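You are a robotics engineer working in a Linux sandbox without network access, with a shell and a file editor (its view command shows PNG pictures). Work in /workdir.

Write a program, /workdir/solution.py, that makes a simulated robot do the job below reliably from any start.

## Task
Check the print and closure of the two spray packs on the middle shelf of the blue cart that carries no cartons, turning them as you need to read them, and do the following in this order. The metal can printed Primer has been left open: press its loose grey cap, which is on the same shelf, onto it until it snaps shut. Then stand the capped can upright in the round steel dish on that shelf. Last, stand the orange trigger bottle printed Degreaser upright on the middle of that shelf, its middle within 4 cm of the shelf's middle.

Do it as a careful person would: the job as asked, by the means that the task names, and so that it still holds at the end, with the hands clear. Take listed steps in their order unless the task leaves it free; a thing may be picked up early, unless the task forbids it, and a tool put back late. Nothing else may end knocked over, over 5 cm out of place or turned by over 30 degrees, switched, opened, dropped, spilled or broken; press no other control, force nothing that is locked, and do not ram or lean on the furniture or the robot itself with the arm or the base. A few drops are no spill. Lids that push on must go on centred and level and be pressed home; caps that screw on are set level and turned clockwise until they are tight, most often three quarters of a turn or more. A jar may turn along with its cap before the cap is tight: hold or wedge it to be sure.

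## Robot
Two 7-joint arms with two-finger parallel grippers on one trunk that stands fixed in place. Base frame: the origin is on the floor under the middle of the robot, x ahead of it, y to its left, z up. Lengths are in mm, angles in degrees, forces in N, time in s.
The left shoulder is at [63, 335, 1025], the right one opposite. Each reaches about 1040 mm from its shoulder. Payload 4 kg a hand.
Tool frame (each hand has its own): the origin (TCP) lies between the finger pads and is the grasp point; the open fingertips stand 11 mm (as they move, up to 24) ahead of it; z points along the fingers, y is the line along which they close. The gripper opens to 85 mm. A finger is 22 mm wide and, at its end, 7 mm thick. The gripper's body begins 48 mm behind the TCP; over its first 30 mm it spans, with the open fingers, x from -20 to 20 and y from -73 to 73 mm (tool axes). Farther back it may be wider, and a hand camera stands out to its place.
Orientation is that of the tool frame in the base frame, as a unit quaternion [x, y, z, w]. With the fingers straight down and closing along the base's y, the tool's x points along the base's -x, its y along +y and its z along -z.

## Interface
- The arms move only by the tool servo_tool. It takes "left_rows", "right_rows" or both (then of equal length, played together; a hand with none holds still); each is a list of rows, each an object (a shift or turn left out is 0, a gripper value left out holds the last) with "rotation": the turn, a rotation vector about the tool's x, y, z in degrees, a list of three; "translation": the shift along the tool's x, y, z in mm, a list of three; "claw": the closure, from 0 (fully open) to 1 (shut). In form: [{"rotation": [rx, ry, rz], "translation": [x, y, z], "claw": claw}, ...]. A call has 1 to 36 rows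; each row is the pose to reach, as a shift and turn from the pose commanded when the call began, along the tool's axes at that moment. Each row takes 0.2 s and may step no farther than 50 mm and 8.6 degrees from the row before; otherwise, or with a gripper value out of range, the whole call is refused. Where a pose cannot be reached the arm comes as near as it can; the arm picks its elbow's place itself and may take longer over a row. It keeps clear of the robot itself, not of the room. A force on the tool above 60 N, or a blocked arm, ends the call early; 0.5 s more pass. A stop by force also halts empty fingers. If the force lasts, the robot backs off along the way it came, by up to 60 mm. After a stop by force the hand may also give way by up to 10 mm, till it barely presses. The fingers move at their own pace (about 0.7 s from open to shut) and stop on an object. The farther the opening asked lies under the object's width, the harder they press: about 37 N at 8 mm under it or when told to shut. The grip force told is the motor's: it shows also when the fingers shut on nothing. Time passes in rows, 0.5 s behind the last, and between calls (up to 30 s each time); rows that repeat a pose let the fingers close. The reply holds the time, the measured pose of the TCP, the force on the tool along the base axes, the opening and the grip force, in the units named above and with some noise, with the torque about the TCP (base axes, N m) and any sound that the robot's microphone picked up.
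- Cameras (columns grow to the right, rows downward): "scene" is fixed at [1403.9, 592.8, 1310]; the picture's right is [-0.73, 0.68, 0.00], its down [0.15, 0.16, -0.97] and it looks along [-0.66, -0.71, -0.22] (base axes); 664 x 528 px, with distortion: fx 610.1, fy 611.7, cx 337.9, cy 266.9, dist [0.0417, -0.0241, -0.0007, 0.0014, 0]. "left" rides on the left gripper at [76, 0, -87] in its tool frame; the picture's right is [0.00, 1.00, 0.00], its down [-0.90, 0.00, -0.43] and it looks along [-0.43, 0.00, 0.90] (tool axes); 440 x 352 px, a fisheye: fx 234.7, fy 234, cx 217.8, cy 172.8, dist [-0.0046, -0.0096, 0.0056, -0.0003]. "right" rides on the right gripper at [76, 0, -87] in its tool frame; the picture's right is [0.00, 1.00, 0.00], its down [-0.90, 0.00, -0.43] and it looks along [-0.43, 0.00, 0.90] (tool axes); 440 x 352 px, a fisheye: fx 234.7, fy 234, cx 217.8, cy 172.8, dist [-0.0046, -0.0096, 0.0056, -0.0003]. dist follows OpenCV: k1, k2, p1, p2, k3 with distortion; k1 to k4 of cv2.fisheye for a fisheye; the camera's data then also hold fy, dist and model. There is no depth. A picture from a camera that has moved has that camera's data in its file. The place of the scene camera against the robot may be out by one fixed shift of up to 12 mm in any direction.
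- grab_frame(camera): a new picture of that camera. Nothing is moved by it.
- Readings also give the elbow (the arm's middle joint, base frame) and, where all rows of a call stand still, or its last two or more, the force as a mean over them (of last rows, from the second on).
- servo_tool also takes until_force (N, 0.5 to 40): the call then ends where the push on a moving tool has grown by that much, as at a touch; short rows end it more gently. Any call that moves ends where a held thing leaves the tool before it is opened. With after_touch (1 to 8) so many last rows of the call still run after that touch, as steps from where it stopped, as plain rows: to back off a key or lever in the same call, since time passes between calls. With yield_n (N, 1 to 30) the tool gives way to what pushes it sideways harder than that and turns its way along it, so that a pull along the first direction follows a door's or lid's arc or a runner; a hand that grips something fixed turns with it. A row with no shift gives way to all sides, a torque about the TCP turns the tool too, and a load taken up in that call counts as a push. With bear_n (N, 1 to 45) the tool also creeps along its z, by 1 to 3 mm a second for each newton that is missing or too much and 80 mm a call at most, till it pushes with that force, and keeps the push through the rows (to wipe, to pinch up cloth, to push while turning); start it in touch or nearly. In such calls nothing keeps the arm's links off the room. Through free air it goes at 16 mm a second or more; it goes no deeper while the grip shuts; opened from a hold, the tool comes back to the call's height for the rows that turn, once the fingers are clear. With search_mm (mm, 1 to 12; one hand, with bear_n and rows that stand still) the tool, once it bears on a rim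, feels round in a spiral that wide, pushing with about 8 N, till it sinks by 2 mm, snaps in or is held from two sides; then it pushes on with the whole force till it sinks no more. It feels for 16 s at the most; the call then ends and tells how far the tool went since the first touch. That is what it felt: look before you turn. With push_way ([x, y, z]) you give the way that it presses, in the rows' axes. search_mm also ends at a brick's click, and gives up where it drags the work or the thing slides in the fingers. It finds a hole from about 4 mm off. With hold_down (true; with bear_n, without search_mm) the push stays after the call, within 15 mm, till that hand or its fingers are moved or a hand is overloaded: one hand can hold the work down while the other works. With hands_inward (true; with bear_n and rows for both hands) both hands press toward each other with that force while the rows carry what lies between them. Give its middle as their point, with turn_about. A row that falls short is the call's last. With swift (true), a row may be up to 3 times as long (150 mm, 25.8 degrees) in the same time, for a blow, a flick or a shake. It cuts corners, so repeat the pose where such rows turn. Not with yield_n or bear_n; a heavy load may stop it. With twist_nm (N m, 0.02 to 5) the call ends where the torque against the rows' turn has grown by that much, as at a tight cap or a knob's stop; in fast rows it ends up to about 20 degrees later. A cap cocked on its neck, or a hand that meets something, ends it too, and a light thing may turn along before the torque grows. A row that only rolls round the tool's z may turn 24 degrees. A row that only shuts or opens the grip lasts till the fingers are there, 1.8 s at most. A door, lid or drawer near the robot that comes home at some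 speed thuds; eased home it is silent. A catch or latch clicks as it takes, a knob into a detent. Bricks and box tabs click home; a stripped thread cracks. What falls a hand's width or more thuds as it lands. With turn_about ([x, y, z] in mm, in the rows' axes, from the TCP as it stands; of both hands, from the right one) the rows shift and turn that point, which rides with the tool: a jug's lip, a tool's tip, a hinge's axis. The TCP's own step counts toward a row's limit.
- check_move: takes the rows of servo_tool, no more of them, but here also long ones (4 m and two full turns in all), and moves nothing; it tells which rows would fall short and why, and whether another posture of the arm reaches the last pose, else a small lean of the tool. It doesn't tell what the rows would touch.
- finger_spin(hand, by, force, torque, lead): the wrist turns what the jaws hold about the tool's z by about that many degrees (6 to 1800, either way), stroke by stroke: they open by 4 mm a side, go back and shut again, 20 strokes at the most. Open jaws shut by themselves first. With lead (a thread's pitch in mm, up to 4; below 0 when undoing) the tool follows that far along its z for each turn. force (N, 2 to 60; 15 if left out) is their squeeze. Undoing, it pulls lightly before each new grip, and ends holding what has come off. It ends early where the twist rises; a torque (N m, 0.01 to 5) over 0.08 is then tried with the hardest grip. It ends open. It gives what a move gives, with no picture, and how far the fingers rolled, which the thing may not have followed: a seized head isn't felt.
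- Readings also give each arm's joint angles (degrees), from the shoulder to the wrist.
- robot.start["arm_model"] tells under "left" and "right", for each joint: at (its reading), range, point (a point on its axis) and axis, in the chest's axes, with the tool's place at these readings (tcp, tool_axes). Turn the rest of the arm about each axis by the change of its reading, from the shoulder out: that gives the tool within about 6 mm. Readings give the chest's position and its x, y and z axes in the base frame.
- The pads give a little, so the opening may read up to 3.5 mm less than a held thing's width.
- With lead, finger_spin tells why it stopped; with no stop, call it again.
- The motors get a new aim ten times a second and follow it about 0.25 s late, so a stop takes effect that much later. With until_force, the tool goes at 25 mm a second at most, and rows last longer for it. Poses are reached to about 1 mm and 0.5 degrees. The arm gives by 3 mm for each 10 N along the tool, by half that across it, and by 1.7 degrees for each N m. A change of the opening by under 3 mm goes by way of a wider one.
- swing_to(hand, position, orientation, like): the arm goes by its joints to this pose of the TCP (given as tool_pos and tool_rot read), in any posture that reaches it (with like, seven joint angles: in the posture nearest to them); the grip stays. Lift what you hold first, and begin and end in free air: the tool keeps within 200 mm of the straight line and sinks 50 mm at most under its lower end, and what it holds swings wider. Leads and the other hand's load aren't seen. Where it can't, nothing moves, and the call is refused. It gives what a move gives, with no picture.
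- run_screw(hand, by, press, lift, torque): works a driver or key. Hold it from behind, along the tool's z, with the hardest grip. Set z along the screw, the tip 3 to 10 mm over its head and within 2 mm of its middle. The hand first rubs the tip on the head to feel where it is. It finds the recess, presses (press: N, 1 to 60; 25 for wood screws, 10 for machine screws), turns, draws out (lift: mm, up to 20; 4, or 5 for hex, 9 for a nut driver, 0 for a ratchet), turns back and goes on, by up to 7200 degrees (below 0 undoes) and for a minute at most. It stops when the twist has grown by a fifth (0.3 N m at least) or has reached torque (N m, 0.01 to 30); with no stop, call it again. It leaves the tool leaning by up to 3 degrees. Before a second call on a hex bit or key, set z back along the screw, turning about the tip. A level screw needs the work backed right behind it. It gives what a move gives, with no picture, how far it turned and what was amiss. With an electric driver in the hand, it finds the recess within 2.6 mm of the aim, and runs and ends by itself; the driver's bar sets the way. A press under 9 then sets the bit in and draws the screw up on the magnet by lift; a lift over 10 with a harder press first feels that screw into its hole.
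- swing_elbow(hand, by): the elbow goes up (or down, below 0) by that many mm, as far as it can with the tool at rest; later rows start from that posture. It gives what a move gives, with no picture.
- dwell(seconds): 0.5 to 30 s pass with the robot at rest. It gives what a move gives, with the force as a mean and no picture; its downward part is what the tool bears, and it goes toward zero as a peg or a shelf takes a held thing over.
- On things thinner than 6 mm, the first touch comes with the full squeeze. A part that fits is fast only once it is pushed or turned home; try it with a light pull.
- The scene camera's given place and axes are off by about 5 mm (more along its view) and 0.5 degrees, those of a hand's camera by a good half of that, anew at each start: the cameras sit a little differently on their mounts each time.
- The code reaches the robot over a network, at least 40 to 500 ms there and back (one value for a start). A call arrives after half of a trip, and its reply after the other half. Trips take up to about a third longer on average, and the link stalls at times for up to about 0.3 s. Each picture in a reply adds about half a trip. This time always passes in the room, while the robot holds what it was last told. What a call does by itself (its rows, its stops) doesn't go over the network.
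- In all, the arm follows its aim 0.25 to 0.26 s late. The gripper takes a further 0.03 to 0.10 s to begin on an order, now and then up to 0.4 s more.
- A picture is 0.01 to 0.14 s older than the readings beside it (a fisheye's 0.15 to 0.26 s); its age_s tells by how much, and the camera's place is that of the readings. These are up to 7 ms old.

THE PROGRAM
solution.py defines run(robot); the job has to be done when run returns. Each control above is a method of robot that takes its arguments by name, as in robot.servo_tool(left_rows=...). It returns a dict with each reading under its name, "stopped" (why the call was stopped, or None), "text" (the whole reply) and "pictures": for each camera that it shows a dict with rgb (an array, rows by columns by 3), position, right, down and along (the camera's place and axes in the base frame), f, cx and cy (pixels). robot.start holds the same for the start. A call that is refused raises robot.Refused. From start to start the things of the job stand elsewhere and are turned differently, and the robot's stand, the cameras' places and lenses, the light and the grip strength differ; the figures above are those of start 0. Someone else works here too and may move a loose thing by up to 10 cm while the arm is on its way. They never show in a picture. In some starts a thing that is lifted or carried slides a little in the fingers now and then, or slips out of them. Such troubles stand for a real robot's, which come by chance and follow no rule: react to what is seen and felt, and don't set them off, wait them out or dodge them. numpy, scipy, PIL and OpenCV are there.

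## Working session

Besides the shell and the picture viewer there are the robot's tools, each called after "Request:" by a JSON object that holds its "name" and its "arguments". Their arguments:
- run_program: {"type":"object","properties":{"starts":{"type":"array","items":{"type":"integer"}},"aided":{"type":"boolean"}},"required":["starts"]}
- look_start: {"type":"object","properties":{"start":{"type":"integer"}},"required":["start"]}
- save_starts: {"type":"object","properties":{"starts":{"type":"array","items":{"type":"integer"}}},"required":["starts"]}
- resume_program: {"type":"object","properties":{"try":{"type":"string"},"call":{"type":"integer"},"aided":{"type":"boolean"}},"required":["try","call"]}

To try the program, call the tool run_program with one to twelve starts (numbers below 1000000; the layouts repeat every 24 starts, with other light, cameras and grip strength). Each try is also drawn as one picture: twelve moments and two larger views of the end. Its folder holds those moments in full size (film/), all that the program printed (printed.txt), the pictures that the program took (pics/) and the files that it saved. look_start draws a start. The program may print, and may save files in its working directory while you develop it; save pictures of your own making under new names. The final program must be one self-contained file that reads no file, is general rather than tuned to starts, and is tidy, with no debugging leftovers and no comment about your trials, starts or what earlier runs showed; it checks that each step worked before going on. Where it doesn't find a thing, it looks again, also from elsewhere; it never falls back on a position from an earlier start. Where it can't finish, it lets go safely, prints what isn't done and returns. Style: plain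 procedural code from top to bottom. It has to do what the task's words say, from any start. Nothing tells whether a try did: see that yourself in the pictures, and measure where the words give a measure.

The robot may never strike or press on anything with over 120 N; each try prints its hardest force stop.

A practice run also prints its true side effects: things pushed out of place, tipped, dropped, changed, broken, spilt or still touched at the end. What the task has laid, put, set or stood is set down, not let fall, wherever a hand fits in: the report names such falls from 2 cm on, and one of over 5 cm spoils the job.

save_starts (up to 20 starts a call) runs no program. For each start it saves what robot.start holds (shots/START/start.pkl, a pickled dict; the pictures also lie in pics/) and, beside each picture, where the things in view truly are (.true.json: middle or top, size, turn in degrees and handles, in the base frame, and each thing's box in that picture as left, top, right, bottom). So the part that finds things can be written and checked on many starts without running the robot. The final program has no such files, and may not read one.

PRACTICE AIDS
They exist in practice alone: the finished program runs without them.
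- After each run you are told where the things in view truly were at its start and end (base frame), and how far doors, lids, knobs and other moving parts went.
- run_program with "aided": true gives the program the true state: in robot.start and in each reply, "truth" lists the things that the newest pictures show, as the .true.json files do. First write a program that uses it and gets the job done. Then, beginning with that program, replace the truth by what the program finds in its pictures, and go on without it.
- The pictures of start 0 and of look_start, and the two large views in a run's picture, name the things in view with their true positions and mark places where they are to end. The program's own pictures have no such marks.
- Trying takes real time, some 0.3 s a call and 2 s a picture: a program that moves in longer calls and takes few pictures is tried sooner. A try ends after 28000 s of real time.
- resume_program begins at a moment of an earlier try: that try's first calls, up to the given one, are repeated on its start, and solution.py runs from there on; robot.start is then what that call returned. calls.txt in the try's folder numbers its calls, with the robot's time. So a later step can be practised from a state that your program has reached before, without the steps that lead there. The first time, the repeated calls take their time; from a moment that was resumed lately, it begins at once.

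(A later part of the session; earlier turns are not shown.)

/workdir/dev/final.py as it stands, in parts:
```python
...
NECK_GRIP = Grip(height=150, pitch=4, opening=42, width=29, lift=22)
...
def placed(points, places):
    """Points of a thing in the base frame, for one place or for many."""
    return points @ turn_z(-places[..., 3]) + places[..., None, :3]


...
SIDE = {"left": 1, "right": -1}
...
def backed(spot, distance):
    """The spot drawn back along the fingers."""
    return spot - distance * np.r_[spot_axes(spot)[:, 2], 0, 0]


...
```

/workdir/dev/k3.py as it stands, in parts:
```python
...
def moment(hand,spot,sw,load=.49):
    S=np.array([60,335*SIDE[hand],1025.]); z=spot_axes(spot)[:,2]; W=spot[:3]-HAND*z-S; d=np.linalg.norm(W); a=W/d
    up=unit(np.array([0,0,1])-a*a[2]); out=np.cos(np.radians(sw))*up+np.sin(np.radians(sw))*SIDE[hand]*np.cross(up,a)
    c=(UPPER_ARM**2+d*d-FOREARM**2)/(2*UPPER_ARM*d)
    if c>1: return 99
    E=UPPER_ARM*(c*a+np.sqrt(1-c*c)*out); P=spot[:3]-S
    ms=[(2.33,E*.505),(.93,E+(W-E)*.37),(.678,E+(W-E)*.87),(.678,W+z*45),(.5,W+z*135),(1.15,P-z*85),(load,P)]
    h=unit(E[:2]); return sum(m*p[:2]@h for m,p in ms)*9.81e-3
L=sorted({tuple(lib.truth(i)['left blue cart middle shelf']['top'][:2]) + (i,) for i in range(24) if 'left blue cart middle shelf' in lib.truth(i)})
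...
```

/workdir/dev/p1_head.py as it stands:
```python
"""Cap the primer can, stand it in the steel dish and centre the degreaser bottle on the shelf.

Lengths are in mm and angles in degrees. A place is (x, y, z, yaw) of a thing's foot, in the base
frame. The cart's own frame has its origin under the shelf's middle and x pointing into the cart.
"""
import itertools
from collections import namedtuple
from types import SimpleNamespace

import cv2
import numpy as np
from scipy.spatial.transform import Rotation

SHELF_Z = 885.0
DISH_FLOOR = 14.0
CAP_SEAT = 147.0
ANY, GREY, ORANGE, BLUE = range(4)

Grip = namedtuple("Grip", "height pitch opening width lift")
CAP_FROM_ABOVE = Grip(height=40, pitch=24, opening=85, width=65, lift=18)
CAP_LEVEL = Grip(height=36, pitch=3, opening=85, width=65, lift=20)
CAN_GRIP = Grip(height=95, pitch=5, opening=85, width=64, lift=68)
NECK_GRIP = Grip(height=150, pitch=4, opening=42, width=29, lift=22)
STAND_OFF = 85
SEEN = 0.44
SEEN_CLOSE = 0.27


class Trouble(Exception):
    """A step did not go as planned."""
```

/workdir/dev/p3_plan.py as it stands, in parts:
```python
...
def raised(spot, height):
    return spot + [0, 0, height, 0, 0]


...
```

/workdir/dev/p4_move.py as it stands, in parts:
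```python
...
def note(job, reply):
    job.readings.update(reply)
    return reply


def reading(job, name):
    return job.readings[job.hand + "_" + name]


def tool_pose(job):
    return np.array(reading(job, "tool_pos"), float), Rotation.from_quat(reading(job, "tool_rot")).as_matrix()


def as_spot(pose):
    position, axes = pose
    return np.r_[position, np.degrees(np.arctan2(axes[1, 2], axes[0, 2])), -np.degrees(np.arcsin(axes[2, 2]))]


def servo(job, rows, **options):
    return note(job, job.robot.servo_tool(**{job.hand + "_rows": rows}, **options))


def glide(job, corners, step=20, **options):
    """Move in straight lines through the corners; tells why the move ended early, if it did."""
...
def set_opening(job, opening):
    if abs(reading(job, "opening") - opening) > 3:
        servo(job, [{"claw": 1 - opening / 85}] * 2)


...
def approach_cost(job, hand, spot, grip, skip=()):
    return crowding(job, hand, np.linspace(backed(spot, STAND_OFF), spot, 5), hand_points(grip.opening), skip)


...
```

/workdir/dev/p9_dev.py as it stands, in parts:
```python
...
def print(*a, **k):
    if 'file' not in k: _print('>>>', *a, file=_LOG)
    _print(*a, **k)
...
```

```bash
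cd /workdir/dev; cat > k4.py <<'E'
exec(open('k3.py').read().split('for x,y,i in L')[0])
exec(open('p4_move.py').read())
for x,y,i in L[6:]:
    cart=np.array([x,y,0,-10.]); s=f'{i:2d} {x:.0f} {y:4.0f} '
    job=SimpleNamespace(carts=[cart],things={'can':np.r_[placed(np.array([[-99,-131,899.]]),cart)[0],0],'dish':np.r_[placed(np.array([[-99,-131,885.]]),cart)[0],0]})
    for h in SIDE:
        s+='\n     '+h[0]
        for t in (-12,-6,0,6,12,24,36,42,48):
            spot=np.r_[placed(np.array([[7,146,1040.]]),cart)[0],t-10,4]
            c=approach_cost(job,h,spot,NECK_GRIP)
            s+=' %3d:'%t+('%.1f/%.1f(%3.0f)'%(moment(h,spot,20),moment(h,spot,75),c) if c<np.inf else ' '*14)
    print(s)
E
python3 k4.py
```

```text
 0 884  -42 
     l -12:                -6:32.0/29.9(255)   0:32.3/30.4(  0)   6:32.6/31.0(  0)  12:33.0/31.8(  0)  24:34.1/33.5(  0)  36:35.4/35.4(  0)  42:36.0/36.3( 46)  48:              
     r -12:                -6:                 0:                 6:37.4/37.6( 28)  12:36.9/36.8(  0)  24:36.1/35.3(  0)  36:35.6/34.3(  0)  42:35.5/34.1(  0)  48:35.6/34.1(  0)
 4 885 -209 
     l -12:                -6:35.2/34.1(255)   0:35.5/34.7(  0)   6:36.0/35.5(  0)  12:36.5/36.3(  0)  24:                36:                42:                48:              
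     r -12:                -6:35.0/34.7(255)   0:34.4/33.8(  0)   6:33.8/32.9(  0)  12:33.3/32.1(  0)  24:32.7/30.8(  0)  36:32.5/30.2(  0)  42:32.6/30.2(  0)  48:32.8/30.5(  0)
 1 885  -24 
     l -12:                -6:31.8/29.6(255)   0:32.0/30.1(  0)   6:32.3/30.7(  0)  12:32.7/31.4(  0)  24:33.8/33.2(  0)  36:35.1/35.1(  0)  42:35.8/36.0(  0)  48:              
     r -12:                -6:                 0:                 6:37.9/38.1(394)  12:37.4/37.4(  0)  24:36.6/35.9(  0)  36:36.0/34.9(  0)  42:36.0/34.7(  0)  48:36.0/34.7(  0)
23 923  -42 
     l -12:                -6:33.8/32.1(255)   0:34.0/32.5(  0)   6:34.3/33.0(  0)  12:34.7/33.7(  0)  24:35.7/35.4(  0)  36:36.9/37.1(138)  42:                48:              
     r -12:                -6:                 0:                 6:                12:38.4/38.5(297)  24:37.7/37.3(  0)  36:37.3/36.5(  0)  42:37.2/36.3(  0)  48:37.4/36.5(  0)
16 925    8 
     l -12:                -6:33.3/31.4(255)   0:33.5/31.7(  0)   6:33.7/32.2(  0)  12:34.0/32.8(  0)  24:35.0/34.5(  0)  36:36.2/36.3(  0)  42:36.8/37.0(305)  48:              
     r -12:                -6:                 0:                 6:                12:                24:38.9/38.9(343)  36:38.5/38.2( 13)  42:38.5/38.0( 16)  48:38.6/38.1( 82)
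 3 935 -225 
     l -12:                -6:37.6/37.2(255)   0:37.9/37.7(  0)   6:38.3/38.3( 95)  12:                24:                36:                42:                48:              
     r -12:                -6:36.7/36.7(255)   0:36.1/35.8(  0)   6:35.6/35.0(  0)  12:35.2/34.3(  0)  24:34.7/33.2(  0)  36:34.6/32.8(  0)  42:34.8/33.0(  0)  48:35.2/33.5(  0)
10 935 -206 
     l -12:                -6:37.2/36.6(255)   0:37.5/37.2(  0)   6:37.9/37.8(  1)  12:38.3/38.4(338)  24:                36:                42:                48:              
     r -12:                -6:37.0/37.1(255)   0:36.5/36.3(  0)   6:36.0/35.4(  0)  12:35.5/34.7(  0)  24:35.0/33.6(  0)  36:34.9/33.2(  0)  42:35.0/33.3(  0)  48:35.3/33.8(  0)
12 935 -185 
     l -12:                -6:36.8/36.0(255)   0:37.1/36.6(  0)   6:37.4/37.2(  0)  12:37.9/37.9( 25)  24:                36:                42:                48:              
     r -12:                -6:37.4/37.5(342)   0:36.8/36.8(  0)   6:36.3/36.0(  0)  12:35.9/35.2(  0)  24:35.3/34.0(  0)  36:35.2/33.6(  0)  42:35.3/33.7(  0)  48:35.6/34.1(  0)
19 935 -124 
     l -12:                -6:35.6/34.5(255)   0:35.9/34.9(  0)   6:36.2/35.6(  0)  12:36.6/36.3(  0)  24:37.6/37.8(227)  36:                42:                48:              
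     r -12:                -6:                 0:38.0/38.2(486)   6:37.5/37.5(  0)  12:37.1/36.8(  0)  24:36.4/35.5(  0)  36:36.2/34.9(  0)  42:36.2/34.9(  0)  48:36.4/35.2(  0)
22 935 -121 
     l -12:                -6:35.6/34.4(255)   0:35.8/34.9(  0)   6:36.2/35.5(  0)  12:36.6/36.2(  0)  24:37.6/37.8(170)  36:                42:                48:              
     r -12:                -6:                 0:                 6:37.6/37.6(  2)  12:37.1/36.9(  0)  24:36.5/35.6(  0)  36:36.2/35.0(  0)  42:36.3/35.0(  0)  48:36.5/35.3(  0)
 2 935 -114 
     l -12:                -6:35.5/34.2(255)   0:35.7/34.7(  0)   6:36.0/35.3(  0)  12:36.4/36.0(  0)  24:37.5/37.6( 76)  36:                42:                48:              
     r -12:                -6:                 0:                 6:37.7/37.8( 16)  12:37.3/37.0(  0)  24:36.6/35.8(  0)  36:36.3/35.2(  0)  42:36.4/35.2(  0)  48:36.6/35.4(  0)
11 935  -67 
     l -12:                -6:34.7/33.2(255)   0:34.9/33.6(  0)   6:35.2/34.2(  0)  12:35.6/34.9(  0)  24:36.6/36.6(  0)  36:                42:                48:              
     r -12:                -6:                 0:                 6:                12:38.3/38.3(136)  24:37.6/37.1(  0)  36:37.3/36.4(  0)  42:37.3/36.4(  0)  48:37.4/36.6(  0)
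 6 935   24 
     l -12:                -6:33.7/31.7(255)   0:33.7/32.0(  0)   6:34.0/32.5(  0)  12:34.3/33.1(  0)  24:35.2/34.7(  0)  36:36.3/36.4(  0)  42:36.9/37.2(372)  48:              
     r -12:                -6:                 0:                 6:                12:                24:                36:39.3/39.2(535)  42:39.3/39.2(538)  48:              
15 935   84 
     l -12:                -6:33.2/31.1(255)   0:33.2/31.3(  0)   6:33.4/31.6(  0)  12:33.6/32.2(  0)  24:34.5/33.6(  0)  36:35.6/35.4(  0)  42:36.2/36.3(  0)  48:36.8/37.0(500)
     r -12:                -6:                 0:                 6:                12:                24:                36:                42:                48:              
21 935  101 
     l -12:                -6:33.1/31.0(255)   0:33.1/31.1(  0)   6:33.3/31.5(  0)  12:33.5/32.0(  0)  24:34.3/33.4(  0)  36:35.4/35.2(  0)  42:36.0/36.1(  0)  48:36.6/36.9(174)
     r -12:                -6:                 0:                 6:                12:                24:                36:                42:                48:              
17 935  108 
     l -12:                -6:33.1/30.9(255)   0:33.1/31.1(  0)   6:33.2/31.4(  0)  12:33.4/31.9(  0)  24:34.2/33.3(  0)  36:35.3/35.1(  0)  42:35.9/36.0(  0)  48:36.6/36.8(100)
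     r -12:                -6:                 0:                 6:                12:                24:                36:                42:                48:              
14 959  -92 
     l -12:                -6:36.2/35.1(255)   0:36.4/35.5(  0)   6:36.7/36.1(  0)  12:37.1/36.7(  0)  24:38.0/38.1(417)  36:                42:                48:              
     r -12:                -6:                 0:                 6:                12:38.7/38.8(426)  24:38.1/37.7(  0)  36:37.8/37.2(  0)  42:37.9/37.3(  0)  48:38.2/37.6( 43)
 5 970  -42 
     l -12:                -6:36.0/34.8(255)   0:36.2/35.1(  0)   6:36.4/35.6(  0)  12:36.7/36.2(  0)  24:37.6/37.7( 22)  36:                42:                48:              
     r -12:                -6:                 0:                 6:                12:                24:                36:                42:                48:              
```

```bash
cd /workdir; cat dev/show.sh; sed -n '/bottle/,$p' dev/e6.py | tail -40; for s in 2 3 4 5 7 8 9 10 13 15 17 18; do echo == $s; ls runs/010_start$s | tr '\n' ' '; break; done
```

```text
sed -e 's/ q \[.*E \[[^]]*\]//' -e 's/([a-z]* hand): the force.*asked;//' -e 's/stop: None //' -e 's/ T \[[^]]*\]//' -e 's/ {}//' $1/printed.txt | cut -c1-${2:-200}
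        R=aim(-10,25); p=W(-330,0,1045); q,E=ik(h,p,R,20)
        r=note(robot.swing_to(hand=h,position=list(p),orientation=list(Rot.from_matrix(R).as_quat()),like=list(q))); say('swing',r,h,C); pic()
        cu,cv=approach('lid',70,965,925,24)
        go('grip',cu-3,cv,925,24,claw=1)
        go('lift',cu-3,cv,931,24)
        go('front',-185,cv,931,24,step=10); pic()
        go('down',-185,cv,918,24,until_force=2,step=1.5)
        go('open',*here(),24,claw=0); pic()
        cu,cv,_=at('lid')
        go('level',cu-4,cv,921,0); pic()
        go('grip',cu-4,cv,921,0,claw=1)
        go('lift',cu-4,cv,945,0,step=10); pic()
        go('lift',cu-4,cv,1102,-5,step=20); pic()
        au,av,_=at('spray can'); d=at('lid')-here()
        go('over',au-d[0],av-d[1],1094-d[2],-5,step=15); pic()
        go('level',au-d[0],av-d[1],1078-d[2],0,step=5)
        go('touch',au-d[0],av-d[1],1050,0,until_force=3,step=2)
        r=note(robot.servo_tool(**{h+'_rows':[{}]*10},bear_n=20,push_way=[-1,0,0])); CMD[h]=None; say('bear',r,h,C); pic()
        go('unload',*(here()+[0,0,17]),0); CMD[h]=None
        go('open',*here(),0,claw=0); CMD[h]=None
        go('back',au-80,av,1065,0); pic()
        cu,cv=approach('spray can',75,995,990,5)
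        go('grip',cu-3,cv,990,5,claw=1)
        go('lift',cu-3,cv,1042,5,step=10,hold=3); pic()
        du,dv,_=at('dish'); d=at('spray can')-here()
        go('carry',du-d[0],dv-d[1],1042,5,step=15); pic()
        go('down',du-d[0],dv-d[1],990,5,step=3,until_force=3)
        go('open',*here(),5,claw=0)
        go('back',du-90,dv,1015,5); pic()
        go('out',-270,-50,1040,10); pic()
        cu,cv=approach('degreaser bottle',85,1037,1037,4,dv=-7,claw=0.51)
        go('grip',cu-3,cv,1037,4,claw=1); pic()
        go('lift',cu-3,cv,1049,4,step=5,hold=3); pic()
        go('carry',-3,-6,1049,4,step=15); pic()
        go('down',-3,-6,1020,4,step=2,until_force=3)
        go('open',*here(),4,claw=0.52)
        go('back',*(here()-[90,0,0]),4); pic()
        go('out',-330,0,1045,25,claw=0); pic()
    finally:
        pickle.dump(shots,open('shots.pkl','wb'))
== 2
calls.txt film film.png pics printed.txt shots.pkl solution.py 
```

```bash
cd /workdir; for s in 2 3 4 5 7 8 9 10 13 15 17 18; do echo == $s; sh dev/show.sh runs/010_start$s 190 | tail -22 | grep -E "^(grip|lift|carry|down|open|back)|degre" | tail -9 | cut -c1-150; done 2>&1 | head -100
```

```text
== 2
pre degreaser bottle t66 uvz [ -77.7  147.  1034.2] pitch 4.2 F [-0.4, 0.3, -0.3] open 42.6 0.0
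at degreaser bottle t68 uvz [   4.5  146.5 1033.6] pitch 4.2 F [0.4, 0.1, 0.2] open 42.6 0.1
grip t69 uvz [   4.4  146.4 1034.1] pitch 4.1 F [-0.2, -0.7, 0.0] open 27.9 41.7
lift t71 uvz [   5.4  147.2 1034.7] pitch 4.8 F [0.6, -0.2, -4.9] open 27.9 41.7
carry t74 uvz [  -3.6   -6.1 1034.4] pitch 4.9 F [-0.8, 0.1, -2.0] open 27.9 41.7
       degreaser bottle [ -0.   2. 998.] tilt 1 yaw -90.0 rel [  3.   8. -36.]
down t77 stop: stopped in row 12   uvz [  -4.1   -6.  1034. ] pitch 3.9 F [0.0, -0.8, -0.7] open 27.9 41.8
open t78 uvz [  -3.3   -5.6 1034.3] pitch 4.2 F [-0.1, 0.2, 0.6] open 41.1 0.0
back t79 uvz [ -92.7   -5.2 1034.7] pitch 4.2 F [-0.4, 0.2, 0.8] open 41.1 0.0
== 3
at degreaser bottle t83 uvz [   5.3  146.7 1037.4] pitch 4.0 F [-0.4, 1.5, 0.8] open 40.8 0.0
grip t85 uvz [   5.7  147.  1038.2] pitch 4.1 F [-1.2, -1.7, 0.8] open 32.2 32.8
lift t88 uvz [   5.9  147.9 1038.4] pitch 4.5 F [-0.7, 0.4, -4.0] open 32.2 32.8
carry t91 uvz [  -2.5   -4.5 1048.9] pitch 4.1 F [-0.5, 0.6, -3.9] open 32.2 32.6
       degreaser bottle [   0.    4. 1008.] tilt 0 yaw -90.0 rel [  3.   9. -41.]
down t94 stop: stopped in row 8   uvz [  -2.4   -5.1 1038. ] pitch 4.0 F [0.0, 0.1, -2.9] open 32.2 32.9
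       degreaser bottle [  0.   3. 997.] tilt 0 yaw -90.0 rel [  3.   8. -41.]
open t96 uvz [  -2.9   -4.9 1038.5] pitch 3.9 F [0.0, 1.1, -0.9] open 40.7 0.1
back t98 uvz [ -93.2   -5.8 1038.9] pitch 3.9 F [0.5, -0.3, 1.0] open 40.7 0.0
== 4
lift t74 uvz [   4.8  147.  1047.5] pitch 4.1 F [-0.4, -0.5, -4.9] open 27.5 37.3
       degreaser bottle [   8.  155. 1008.] tilt 1 yaw -90.0 rel [  3.   8. -40.]
carry t77 uvz [  -3.1   -5.1 1048.1] pitch 4.1 F [-0.1, 0.1, -5.1] open 27.5 36.9
       degreaser bottle [   0.    3. 1009.] tilt 1 yaw -90.0 rel [  4.   8. -39.]
down t79 stop: stopped in row 9   uvz [  -2.8   -6.1 1036.4] pitch 4.0 F [-0.1, -0.2, -3.3] open 27.5 36.9
       degreaser bottle [  1.   2. 997.] tilt 0 yaw -90.0 rel [  3.   8. -39.]
open t81 uvz [  -2.8   -6.2 1036.8] pitch 4.0 F [-0.2, -0.2, 0.4] open 41.0 0.1
       degreaser bottle [ -3.   5. 997.] tilt 0 yaw -100.0 rel [ -0.  11. -40.]
back t82 uvz [ -92.5   -6.9 1036.7] pitch 4.0 F [0.5, -0.2, 0.3] open 41.0 0.0
== 5
pre degreaser bottle t64 uvz [ -76.1  147.7 1035.3] pitch 4.2 F [-0.2, 0.7, 0.6] open 41.4 0.1 {'heard': 'thud'}
at degreaser bottle t66 uvz [   5.   147.5 1036.6] pitch 4.2 F [-0.6, 0.3, 0.2] open 41.4 0.0
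grip t68 uvz [   4.9  147.4 1038. ] pitch 4.1 F [-0.5, -1.5, -0.9] open 31.9 25.7
lift t70 uvz [   5.3  148.9 1038.1] pitch 4.9 F [-0.2, 0.4, -5.0] open 31.9 25.7
carry t73 uvz [  -2.4   -7.2 1037.9] pitch 4.7 F [-1.0, 0.3, -2.9] open 31.9 26.0
       degreaser bottle [  1.   1. 997.] tilt 1 yaw -91.0 rel [  3.   8. -41.]
down t75 stop: stopped in row 11   uvz [  -3.2   -6.4 1038. ] pitch 3.9 F [0.0, -0.9, 0.0] open 31.9 25.6
open t77 uvz [  -3.2   -6.4 1038.1] pitch 3.9 F [1.0, -0.7, -0.1] open 40.8 0.1
back t78 uvz [ -92.4   -5.9 1037.3] pitch 3.9 F [0.7, 0.4, 0.6] open 40.8 0.0
== 7
grip t82 uvz [   4.9  147.3 1034.4] pitch 3.9 F [-0.1, -0.8, -0.1] open 28.1 20.6
lift t85 uvz [   5.2  147.3 1046.4] pitch 4.0 F [0.1, 0.1, -6.1] open 28.1 20.0
       degreaser bottle [   9.  155. 1009.] tilt 1 yaw -90.0 rel [  4.   8. -37.]
carry t89 uvz [  -2.5   -6.6 1050.1] pitch 4.0 F [0.3, -0.5, -5.3] open 28.1 19.8
       degreaser bottle [   2.    1. 1013.] tilt 1 yaw -90.0 rel [  4.   8. -37.]
down t92 stop: stopped in row 11   uvz [  -2.1   -6.3 1034.6] pitch 3.9 F [0.2, -1.2, -2.8] open 28.1 19.3
       degreaser bottle [  2.   1. 997.] tilt 1 yaw -90.0 rel [  4.   8. -38.]
open t94 uvz [  -3.3   -6.  1033.3] pitch 3.9 F [-0.2, -0.3, 0.4] open 41.0 0.0
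back t96 uvz [ -94.9   -6.1 1032.6] pitch 4.0 F [0.6, 0.8, 0.3] open 41.0 0.1
== 8
pre degreaser bottle t78 uvz [ -77.2  147.2 1036.4] pitch 4.2 F [-1.4, 0.0, -1.2] open 42.2 0.0
at degreaser bottle t80 uvz [   6.5  146.3 1037.1] pitch 4.2 F [-0.1, 0.5, 0.3] open 42.2 0.1
grip t82 uvz [   6.1  146.3 1037.5] pitch 4.1 F [-0.2, -0.2, -0.1] open 31.8 38.1
lift t84 uvz [   5.5  146.  1050.9] pitch 4.0 F [1.2, -0.1, 2.7] open 31.8 37.6
carry t88 uvz [  -1.4   -4.  1051. ] pitch 3.9 F [0.2, 0.9, 4.3] open 31.8 37.9
       degreaser bottle [  0.   4. 997.] tilt 0 yaw -91.0 rel [  2.   8. -54.]
down t90 stop: stopped in row 4   uvz [  -1.9   -4.8 1051.1] pitch 3.9 F [1.1, 1.9, 1.8] open 31.8 37.6
open t92 uvz [  -2.4   -5.5 1051.3] pitch 4.2 F [0.1, 0.0, 0.7] open 40.6 0.0
back t93 uvz [ -93.2   -6.1 1051.4] pitch 4.3 F [-0.2, -0.1, 0.6] open 40.6 0.1
== 9
grip t73 uvz [   5.4  147.5 1036.7] pitch 4.4 F [-0.1, -1.2, -0.2] open 27.6 25.9
lift t75 uvz [   5.7  148.1 1047.7] pitch 4.1 F [-0.6, 0.0, -5.1] open 27.6 25.8
       degreaser bottle [   9.  156. 1008.] tilt 0 yaw -91.0 rel [  3.   8. -40.]
carry t78 uvz [  -3.    -5.7 1049.4] pitch 4.0 F [0.5, 0.2, -5.9] open 27.6 25.5
       degreaser bottle [   0.    3. 1010.] tilt 0 yaw -91.0 rel [  3.   9. -39.]
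down t80 stop: stopped in row 10   uvz [  -2.6   -6.2 1036.6] pitch 4.1 F [1.3, 0.1, -2.3] open 27.6 25.5
       degreaser bottle [  1.   2. 997.] tilt 0 yaw -91.0 rel [  3.   8. -40.]
open t82 uvz [  -2.6   -6.2 1036.7] pitch 4.1 F [-0.1, 0.2, -0.3] open 41.2 0.1
back t83 uvz [ -93.3   -5.5 1034.1] pitch 4.1 F [-0.8, 0.4, 1.3] open 41.2 0.0
== 10
carry t79 uvz [  -2.5   -6.2 1052.2] pitch 3.6 F [1.0, 1.2, 3.2] open 33.1 40.7
       degreaser bottle [  1.   5. 999.] tilt 3 yaw -92.0 rel [  4.  11. -53.]
down t81 stop: stopped in row 5   uvz [  -1.8   -6.3 1051.9] pitch 3.4 F [0.1, 0.3, 1.5] open 33.1 40.5
open t82 uvz [  -2.1   -5.9 1051. ] pitch 4.4 F [0.0, 0.0, 0.7] open 41.2 0.1
       degreaser bottle [  1.   8. 998.] tilt 1 yaw -88.0 rel [  3.  14. -53.]
back t84 uvz [ -93.7   -6.  1053.6] pitch 4.4 F [0.8, 0.2, 0.1] open 41.2 0.1
       degreaser bottle [-11.   8. 999.] tilt 6 yaw -86.0 rel [ 83.  14. -55.]
       degreaser bottle [  6.  12. 998.] tilt 3 yaw -86.0 rel [100.  18. -56.]
       degreaser bottle [  1.  11. 997.] tilt 0 yaw -86.0 rel [333.  11. -52.]
== 13
grip t92 uvz [   4.6  147.3 1039.6] pitch 4.1 F [-0.6, -1.4, 1.2] open 32.0 38.0
lift t96 uvz [   5.4  147.8 1049.8] pitch 3.9 F [0.1, -0.2, -5.2] open 32.0 37.8
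       degreaser bottle [   9.  155. 1008.] tilt 1 yaw -91.0 rel [  4.   7. -42.]
carry t99 uvz [  -3.5   -4.4 1050.4] pitch 3.9 F [-0.2, -0.3, -6.0] open 32.0 37.6
       degreaser bottle [   0.    3. 1008.] tilt 1 yaw -91.0 rel [  4.   8. -42.]
down t103 stop: stopped in row 8   uvz [  -3.5   -4.7 1039.5] pitch 3.7 F [0.2, -1.4, -3.5] open 32.0 38.1
       degreaser bottle [  0.   3. 997.] tilt 1 yaw -91.0 rel [  4.   8. -42.]
open t104 uvz [  -4.2   -5.3 1039.8] pitch 4.1 F [-0.1, 0.1, -0.5] open 40.8 0.1
back t106 uvz [ -96.    -6.1 1040.3] pitch 4.1 F [0.5, 0.1, 0.4] open 40.8 0.0
== 15
grip t69 uvz [   6.2  146.7 1035.9] pitch 3.9 F [0.4, -0.7, 1.0] open 27.4 36.8
lift t71 uvz [   5.6  146.3 1048.1] pitch 4.1 F [0.2, 0.4, -5.6] open 27.4 36.5
       degreaser bottle [   8.  155. 1009.] tilt 1 yaw -90.0 rel [  3.   8. -39.]
carry t74 uvz [  -3.    -5.3 1048.1] pitch 4.1 F [0.4, 0.5, -5.3] open 27.4 36.7
       degreaser bottle [  -1.    3. 1009.] tilt 1 yaw -90.0 rel [  3.   8. -39.]
down t76 stop: stopped in row 9   uvz [  -3.1   -6.2 1036. ] pitch 4.1 F [0.2, 0.0, -3.3] open 27.4 36.5
       degreaser bottle [ -0.   2. 997.] tilt 1 yaw -90.0 rel [  3.   8. -39.]
open t77 uvz [  -3.1   -6.4 1036.4] pitch 3.9 F [0.4, -0.8, 0.2] open 40.7 0.0
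back t80 uvz [ -93.    -6.9 1034.5] pitch 4.0 F [-0.8, -0.1, 0.2] open 41.1 0.1
```

```bash
cd /workdir; sed -n 76,90p runs/012_start30/calls.txt | cut -c1-160; cat > dev/xb.py <<'E'

# ---- experiment base
np.set_printoptions(suppress=True, linewidth=250, precision=1)
def mk(robot, hand):
    job = SimpleNamespace(robot=robot, readings=dict(robot.start), shifts={}, carts=[], things={}, hand=hand, aim=None,
                          at_cart=True, grip=None, held=None, hold=None, origin=None, capped=False, snapped=False)
    job.aim = tool_pose(job); return job
def show(job, tag, key='degreaser bottle'):
    r = job.readings; T = {t['name']: t for t in r.get('truth', [])}; t = T.get(key)
    print(tag, 't%.1f' % r['clock'], as_spot(tool_pose(job)), 'F', np.array(reading(job, 'force')), 'o', reading(job, 'opening'), reading(job, 'grip_force'), 'q', np.array(reading(job, 'joint angles'))[:4],
          t and (t['centre'], t['tilt'], t['yaw']), (r['stopped'] or '')[:60])
E
cat > dev/xm.sh <<'E'
cd /workdir/dev; cat p1_head.py p2_see.py p2b_cart.py p3_plan.py p4_move.py xb.py $1 > ../solution.py
E
cat > dev/x1.py <<'E'
def run(robot):
    job = mk(robot, 'left'); show(job, 'start')
    robot.grab_frame(camera='left')
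    for k in range(8):
        note(job, robot.dwell(seconds=0.6)); show(job, 'dwell')
    for k in range(10):
        glide(job, [raised(as_spot(job.aim), -2)]); show(job, 'down')
E
sh dev/xm.sh x1.py
```

```text
76 144.9 s servo_tool
77 146.0 s servo_tool
78 146.2 s grab_frame
79 147.8 s servo_tool
80 149.3 s servo_tool
81 149.5 s grab_frame
82 150.2 s grab_frame
83 153.6 s servo_tool
84 153.8 s grab_frame
85 156.2 s servo_tool
86 156.4 s grab_frame
87 159.0 s servo_tool
88 159.2 s grab_frame
89 162.1 s servo_tool
90 162.3 s grab_frame
```

Request:
{"name": "resume_program", "arguments": {"try": "012_start30", "call": 83, "aided": true}}

```text
start 30: the program ran to its end; ended at 177 s after 19 calls; force stops 0; side effects: spray is still touched; picture: runs/013_start30/film.png
truly, at the start (base frame, mm): spray can middle [787.0, 49.0, 974.0], turned -90.0 degrees; dish top [815.0, -88.0, 899.0], turned -90.0 degrees; degreaser bottle middle [970.0, 174.0, 997.0], turned -90.0 degrees; left blue cart middle shelf top [935.0, 24.0, 885.0], turned -100.0 degrees
truly, at the end (base frame, mm): spray can middle [814.0, -86.0, 988.0], turned -91.0 degrees; degreaser bottle middle [956.0, 30.0, 998.0], turned -102.0 degrees; left blue cart middle shelf top [935.0, 24.0, 885.0], turned -100.0 degrees; degreaser bottle trigger middle [963.0, 60.0, 1065.0], turned to -0.0 degrees (shut 0.0, open 20.0); lid middle [814.0, -86.0, 1072.0], turned -89.0 degrees; steel parts dish middle [815.0, -88.0, 906.0], turned -90.0 degrees; left blue cart middle [935.0, 24.0, 702.0], turned -100.0 degrees
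truly, parts that move: degreaser bottle trigger turns from 0 (shut) to 20 (open) degrees: -0 at the start, -0 to -0 on the way, -0 at the end
.5  64.1] ([938.0, 33.0, 1020.0], 1, -102.0) 
dwell t156.5 [ 930.1   25.3 1057.8   -9.1    4. ] F [-0.2 -0.8 -4.7] o 28.2 28.2 q [  9.1  63.  -35.5  64.1] ([938.0, 32.0, 1020.0], 1, -102.0) 
dwell t157.8 [ 930.1   25.3 1057.8   -9.     4. ] F [-0.3  0.3 -5.1] o 28.2 27.7 q [  9.1  63.  -35.5  64.1] ([938.0, 32.0, 1020.0], 1, -102.0) 
dwell t159.1 [ 930.1   25.3 1057.8   -9.1    4. ] F [ 0.1  0.1 -5.5] o 28.2 28.3 q [  9.1  63.  -35.5  64.1] ([938.0, 32.0, 1020.0], 1, -102.0) 
dwell t160.4 [ 930.1   25.3 1057.8   -9.1    4. ] F [ 0.2 -1.1 -5.5] o 28.2 27.9 q [  9.1  63.  -35.5  64.1] ([938.0, 32.0, 1020.0], 1, -102.0) 
dwell t161.8 [ 930.1   25.3 1057.8   -8.9    4. ] F [ 0.1  0.1 -5.1] o 28.2 27.9 q [  9.1  63.  -35.5  64.1] ([938.0, 32.0, 1020.0], 1, -102.0) 
dwell t163.1 [ 930.1   25.3 1057.8   -9.1    4. ] F [-0.6  0.2 -5.3] o 28.2 27.7 q [  9.1  63.  -35.5  64.1] ([938.0, 32.0, 1020.0], 1, -102.0) 
dwell t164.4 [ 930.1   25.3 1057.8   -9.     4. ] F [-0.3  0.  -5. ] o 28.2 27.0 q [  9.1  63.  -35.5  64.1] ([938.0, 32.0, 1020.0], 1, -102.0) 
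down t165.7 [ 930.4   25.  1055.7   -9.1    3.6] F [-0.3  0.3 -5. ] o 28.2 27.8 q [  9.1  63.4 -35.7  64.1] ([938.0, 32.0, 1018.0], 1, -102.0) 
down t167.0 [ 929.9   25.4 1053.3   -9.1    3.6] F [ 0.1  0.6 -5.8] o 28.2 28.0 q [  9.   63.5 -35.7  64.4] ([938.0, 32.0, 1016.0], 1, -102.0) 
down t168.1 [ 929.4   24.8 1051.6   -9.     3.7] F [-0.1 -0.5 -6.1] o 28.2 28.2 q [  9.1  63.7 -35.6  64.4] ([937.0, 32.0, 1014.0], 1, -102.0) 
down t169.2 [ 929.5   24.6 1049.4   -9.1    3.8] F [ 0.2 -0.4 -5.5] o 26.2 27.8 q [  9.1  63.9 -35.6  64.4] ([957.0, 29.0, 1009.0], 0, -102.0) 
down t170.3 [ 929.7   24.5 1047.9   -9.1    3.9] F [ 0.2 -0.4 -5.6] o 26.2 27.7 q [  9.2  64.  -35.5  64.3] ([957.0, 29.0, 1007.0], 0, -102.0) 
down t171.4 [ 930.1   24.8 1045.9   -9.1    3.9] F [ 0.7  0.5 -4.8] o 26.2 27.9 q [  9.2  64.2 -35.5  64.3] ([958.0, 29.0, 1005.0], 0, -102.0) 
down t172.5 [ 929.7   25.7 1043.7   -9.     3.9] F [ 0.2  0.5 -5. ] o 26.2 27.7 q [  9.   64.3 -35.5  64.6] ([957.0, 30.0, 1003.0], 0, -102.0) 
down t174.5 [ 930.    25.8 1042.    -9.1    4. ] F [ 0.3  0.5 -5.8] o 26.2 28.5 q [  9.1  64.4 -35.4  64.6] ([957.0, 30.0, 1001.0], 0, -102.0) 
down t175.6 [ 929.2   24.6 1041.1   -9.1    4. ] F [ 0.7 -0.2 -5.9] o 26.2 28.2 q [  9.2  64.5 -35.4  64.6] ([957.0, 29.0, 1000.0], 0, -102.0) 
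down t176.7 [ 928.7   25.5 1038.5   -9.     4. ] F [ 1.1 -0.1 -5.3] o 26.2 28.3 q [  9.1  64.6 -35.4  64.9] ([956.0, 30.0, 998.0], 0, -102.0)
```

```bash
cd /workdir; cat > dev/x1.py <<'E'
def run(robot):
    job = mk(robot, 'right'); show(job, 'start')
    robot.grab_frame(camera='right')
    s0 = as_spot(job.aim)
    servo(job, [{"claw": 1.0}] * 2); show(job, 'grip')
    glide(job, [raised(s0, 10)], 5); show(job, 'lift')
    goal = np.array([813, -42, s0[2] + 10, -10, 4.])
    for s in np.linspace(raised(s0, 10), goal, 7)[1:]:
        st = glide(job, [s], 8); show(job, 'carry')
        if st: break
    note(job, robot.dwell(seconds=1.5)); show(job, 'dwell')
E
sh dev/xm.sh x1.py
```

```text
(no output)
```

Request:
{"name": "resume_program", "arguments": {"try": "012_start31", "call": 73, "aided": true}}

```text
start 31: the program ran to its end; ended at 159 s after 10 calls; force stops 0; side effects: spray is still touched; picture: runs/014_start31/film.png
truly, at the start (base frame, mm): spray can middle [666.0, -17.0, 974.0], turned -90.0 degrees; dish top [694.0, -153.0, 899.0], turned -90.0 degrees; degreaser bottle middle [849.0, 109.0, 997.0], turned -90.0 degrees; left blue cart middle shelf top [814.0, -42.0, 885.0], turned -100.0 degrees; lid middle [679.0, 100.0, 911.0], turned -90.0 degrees; steel parts dish middle [694.0, -153.0, 906.0], turned -90.0 degrees
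truly, at the end (base frame, mm): spray can middle [694.0, -152.0, 988.0], turned -97.0 degrees; dish top [694.0, -154.0, 899.0], turned -90.0 degrees; degreaser bottle middle [813.0, -33.0, 1004.0], turned -106.0 degrees; left blue cart middle shelf top [814.0, -42.0, 885.0], turned -100.0 degrees; degreaser bottle trigger middle [827.0, -5.0, 1071.0], turned to -0.0 degrees (shut 0.0, open 20.0); lid middle [694.0, -152.0, 1072.0], turned -91.0 degrees; steel parts dish middle [694.0, -154.0, 906.0], turned -90.0 degrees; left blue cart middle [814.0, -42.0, 702.0], turned -100.0 degrees
truly, parts that move: degreaser bottle trigger turns from 0 (shut) to 20 (open) degrees: -0 at the start, -0 to -0 on the way, -0 at the end
start t143.0 [ 847.2  101.9 1034.3    2.4    4.1] F [-0.3  0.2  0.8] o 42.4 0.1 q [ 36.3  62.4 -11.2  60.3] ([849.0, 109.0, 997.0], 0, -90.0) 
grip t144.3 [ 847.5  101.5 1035.     2.4    3.6] F [-0.2 -0.3  1. ] o 28.0 34.6 q [ 36.4  62.5 -11.1  60.4] ([849.0, 110.0, 998.0], 1, -90.0) 
lift t146.4 [ 847.1  101.9 1046.     2.4    3.9] F [-0.9 -0.3 -5. ] o 28.0 34.7 q [ 36.3  61.6 -11.2  60.2] ([849.0, 110.0, 1008.0], 1, -90.0) 
carry t148.8 [ 841.6   77.1 1043.6    0.3    3.9] F [ 1.2 -0.5 -5.1] o 28.0 34.9 q [ 35.7  60.1 -10.7  64.2] ([842.0, 86.0, 1004.0], 2, -94.0) 
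carry t150.3 [ 835.7   53.7 1043.4   -1.7    4.1] F [ 0.3 -0.3 -5. ] o 28.0 34.7 q [ 35.1  58.4 -10.3  68. ] ([836.0, 62.0, 1004.0], 3, -95.0) 
carry t151.9 [ 830.1   30.4 1044.5   -3.9    3.7] F [ 0.2  0.7 -5.8] o 28.0 35.3 q [ 34.   57.2 -11.   71.3] ([831.0, 39.0, 1005.0], 2, -97.0) 
carry t153.5 [ 824.7    5.6 1044.2   -5.9    3.7] F [-0.5 -0.7 -4.8] o 28.0 35.3 q [ 33.2  55.8 -10.6  74.5] ([826.0, 14.0, 1005.0], 2, -99.0) 
carry t155.1 [ 818.8  -18.1 1043.6   -8.2    4. ] F [-0.3  0.1 -6.1] o 27.7 34.7 q [ 32.7  54.6 -10.1  77.2] ([819.0, -10.0, 1004.0], 4, -104.0) 
carry t156.6 [ 812.1  -41.4 1043.3  -10.1    3.9] F [ 0.6 -0.2 -5.5] o 27.7 34.7 q [32.  53.3 -9.7 80.2] ([813.0, -33.0, 1004.0], 4, -106.0) 
dwell t158.7 [ 812.2  -41.4 1043.3  -10.1    3.9] F [-0.4 -0.2 -5.3] o 27.7 34.7 q [32.  53.4 -9.7 80.2] ([813.0, -33.0, 1004.0], 4, -106.0)
```

```bash
cd /workdir; cat > dev/x1.py <<'E'
def run(robot):
    job = mk(robot, 'right'); show(job, 'start')
    robot.grab_frame(camera='right')
    set_opening(job, 46)
    s0 = raised(backed(as_spot(job.aim), -3), 11)
    glide(job, [s0], 4); show(job, 'up')
    servo(job, [{"claw": 1 - 22 / 85}] * 2); show(job, 'grip')
    robot.grab_frame(camera='right')
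    glide(job, [raised(s0, 22)], 5); show(job, 'lift')
    goal = np.array([816, -42, s0[2] + 22, -10, 4.])
    for s in np.linspace(raised(s0, 22), goal, 7)[1:]:
        st = glide(job, [s], 8); show(job, 'carry')
        if st: break
    else:
        for k in range(5):
            st = glide(job, [raised(as_spot(job.aim), -4)]); show(job, 'down')
    note(job, robot.dwell(seconds=1.5)); show(job, 'dwell')
    robot.grab_frame(camera='right')
E
sh dev/xm.sh x1.py
```

```text
(no output)
```

Request:
{"name": "resume_program", "arguments": {"try": "012_start31", "call": 73, "aided": true}}

```text
start 31: the program ran to its end; ended at 167 s after 19 calls; force stops 0; side effects: spray is still touched; picture: runs/015_start31/film.png
truly, at the start (base frame, mm): spray can middle [666.0, -17.0, 974.0], turned -90.0 degrees; dish top [694.0, -153.0, 899.0], turned -90.0 degrees; degreaser bottle middle [849.0, 109.0, 997.0], turned -90.0 degrees; left blue cart middle shelf top [814.0, -42.0, 885.0], turned -100.0 degrees; lid middle [679.0, 100.0, 911.0], turned -90.0 degrees; steel parts dish middle [694.0, -153.0, 906.0], turned -90.0 degrees
truly, at the end (base frame, mm): spray can middle [694.0, -152.0, 988.0], turned -97.0 degrees; dish top [694.0, -154.0, 899.0], turned -90.0 degrees; degreaser bottle middle [812.0, -33.0, 998.0], turned -91.0 degrees; left blue cart middle shelf top [814.0, -42.0, 885.0], turned -100.0 degrees; degreaser bottle trigger middle [813.0, -3.0, 1065.0], turned to -0.0 degrees (shut 0.0, open 20.0); lid middle [694.0, -152.0, 1072.0], turned -91.0 degrees; steel parts dish middle [694.0, -154.0, 906.0], turned -90.0 degrees; left blue cart middle [814.0, -42.0, 702.0], turned -100.0 degrees
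truly, parts that move: degreaser bottle trigger turns from 0 (shut) to 20 (open) degrees: -0 at the start, -0 to -0 on the way, -0 at the end
start t143.0 [ 847.2  101.9 1034.3    2.4    4.1] F [-0.3  0.2  0.8] o 42.4 0.1 q [ 36.3  62.4 -11.2  60.3] ([849.0, 109.0, 997.0], 0, -90.0) 
up t145.5 [ 850.   101.4 1045.1    2.4    3.8] F [-0.7 -1.5  0.7] o 46.4 0.1 q [ 36.2  61.9 -11.2  59.6] ([849.0, 110.0, 997.0], 1, -90.0) 
grip t146.8 [ 849.9  101.4 1045.6    2.4    3.8] F [-0.6 -1.1  0.2] o 32.2 33.2 q [ 36.2  61.9 -11.2  59.6] ([849.0, 109.0, 997.0], 0, -90.0) 
lift t148.7 [ 850.5  102.2 1066.5    2.3    3.8] F [ 0.3  0.1 -5.5] o 32.2 33.8 q [ 36.2  60.3 -11.4  58.8] ([850.0, 110.0, 1018.0], 0, -90.0) 
carry t151.0 [ 843.9   77.4 1067.5    0.3    3.9] F [ 0.1  0.4 -4.5] o 32.0 32.9 q [ 35.5  58.3 -11.   63.1] ([839.0, 86.0, 1007.0], 1, -81.0) 
carry t152.6 [ 838.3   54.2 1067.1   -2.     3.9] F [-0.8  0.8 -5.8] o 32.0 32.5 q [ 35.1  56.9 -10.5  66.4] ([834.0, 63.0, 1007.0], 1, -83.0) 
carry t154.2 [ 832.2   30.2 1066.5   -4.3    3.9] F [ 0.2 -0.2 -5.6] o 32.0 32.6 q [ 33.9  55.6 -11.4  69.8] ([828.0, 39.0, 1006.0], 1, -85.0) 
carry t155.9 [ 826.3    6.8 1067.    -6.1    3.8] F [ 0.9  0.4 -5.8] o 32.0 32.7 q [ 33.2  54.1 -10.9  73.2] ([822.0, 16.0, 1007.0], 1, -87.0) 
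carry t158.2 [ 820.9  -18.7 1066.5   -8.2    3.9] F [ 0.8 -0.2 -5.5] o 32.0 32.1 q [ 32.4  52.7 -10.4  76.4] ([817.0, -9.0, 1006.0], 1, -89.0) 
carry t159.8 [ 815.   -41.6 1066.1  -10.1    3.9] F [ 0.4 -0.2 -5.4] o 32.0 32.6 q [31.8 51.6 -9.9 79.1] ([811.0, -32.0, 1006.0], 1, -91.0) 
down t160.8 [ 815.3  -42.8 1061.9  -10.2    3.9] F [-0.1 -0.4 -5.5] o 32.0 32.4 q [31.8 51.9 -9.7 79.3] ([812.0, -34.0, 1002.0], 1, -91.0) 
down t161.7 [ 815.3  -42.6 1058.1  -10.1    3.9] F [-0.5  0.  -6. ] o 32.0 32.9 q [31.8 52.3 -9.6 79.3] ([812.0, -33.0, 998.0], 1, -91.0) 
down t162.7 [ 815.1  -42.5 1058.   -10.2    3.7] F [-0.5  1.1  3. ] o 32.0 32.6 q [31.9 52.4 -9.6 79.3] ([812.0, -33.0, 998.0], 1, -91.0) 
down t163.7 [ 815.3  -42.  1057.9  -10.4    3.7] F [-3.   0.3  7.1] o 32.0 32.7 q [32.  52.5 -9.5 79.2] ([812.0, -33.0, 998.0], 1, -91.0) 
down t164.6 [ 815.1  -42.2 1057.9  -10.4    3.6] F [-3.3  0.7 10.7] o 32.0 32.9 q [32.  52.5 -9.5 79.2] ([812.0, -33.0, 998.0], 1, -91.0) 
dwell t166.7 [ 815.1  -42.3 1057.9  -10.4    3.6] F [-3.1  0.2 10.3] o 32.0 32.4 q [32.  52.5 -9.5 79.2] ([812.0, -33.0, 998.0], 1, -91.0)
```

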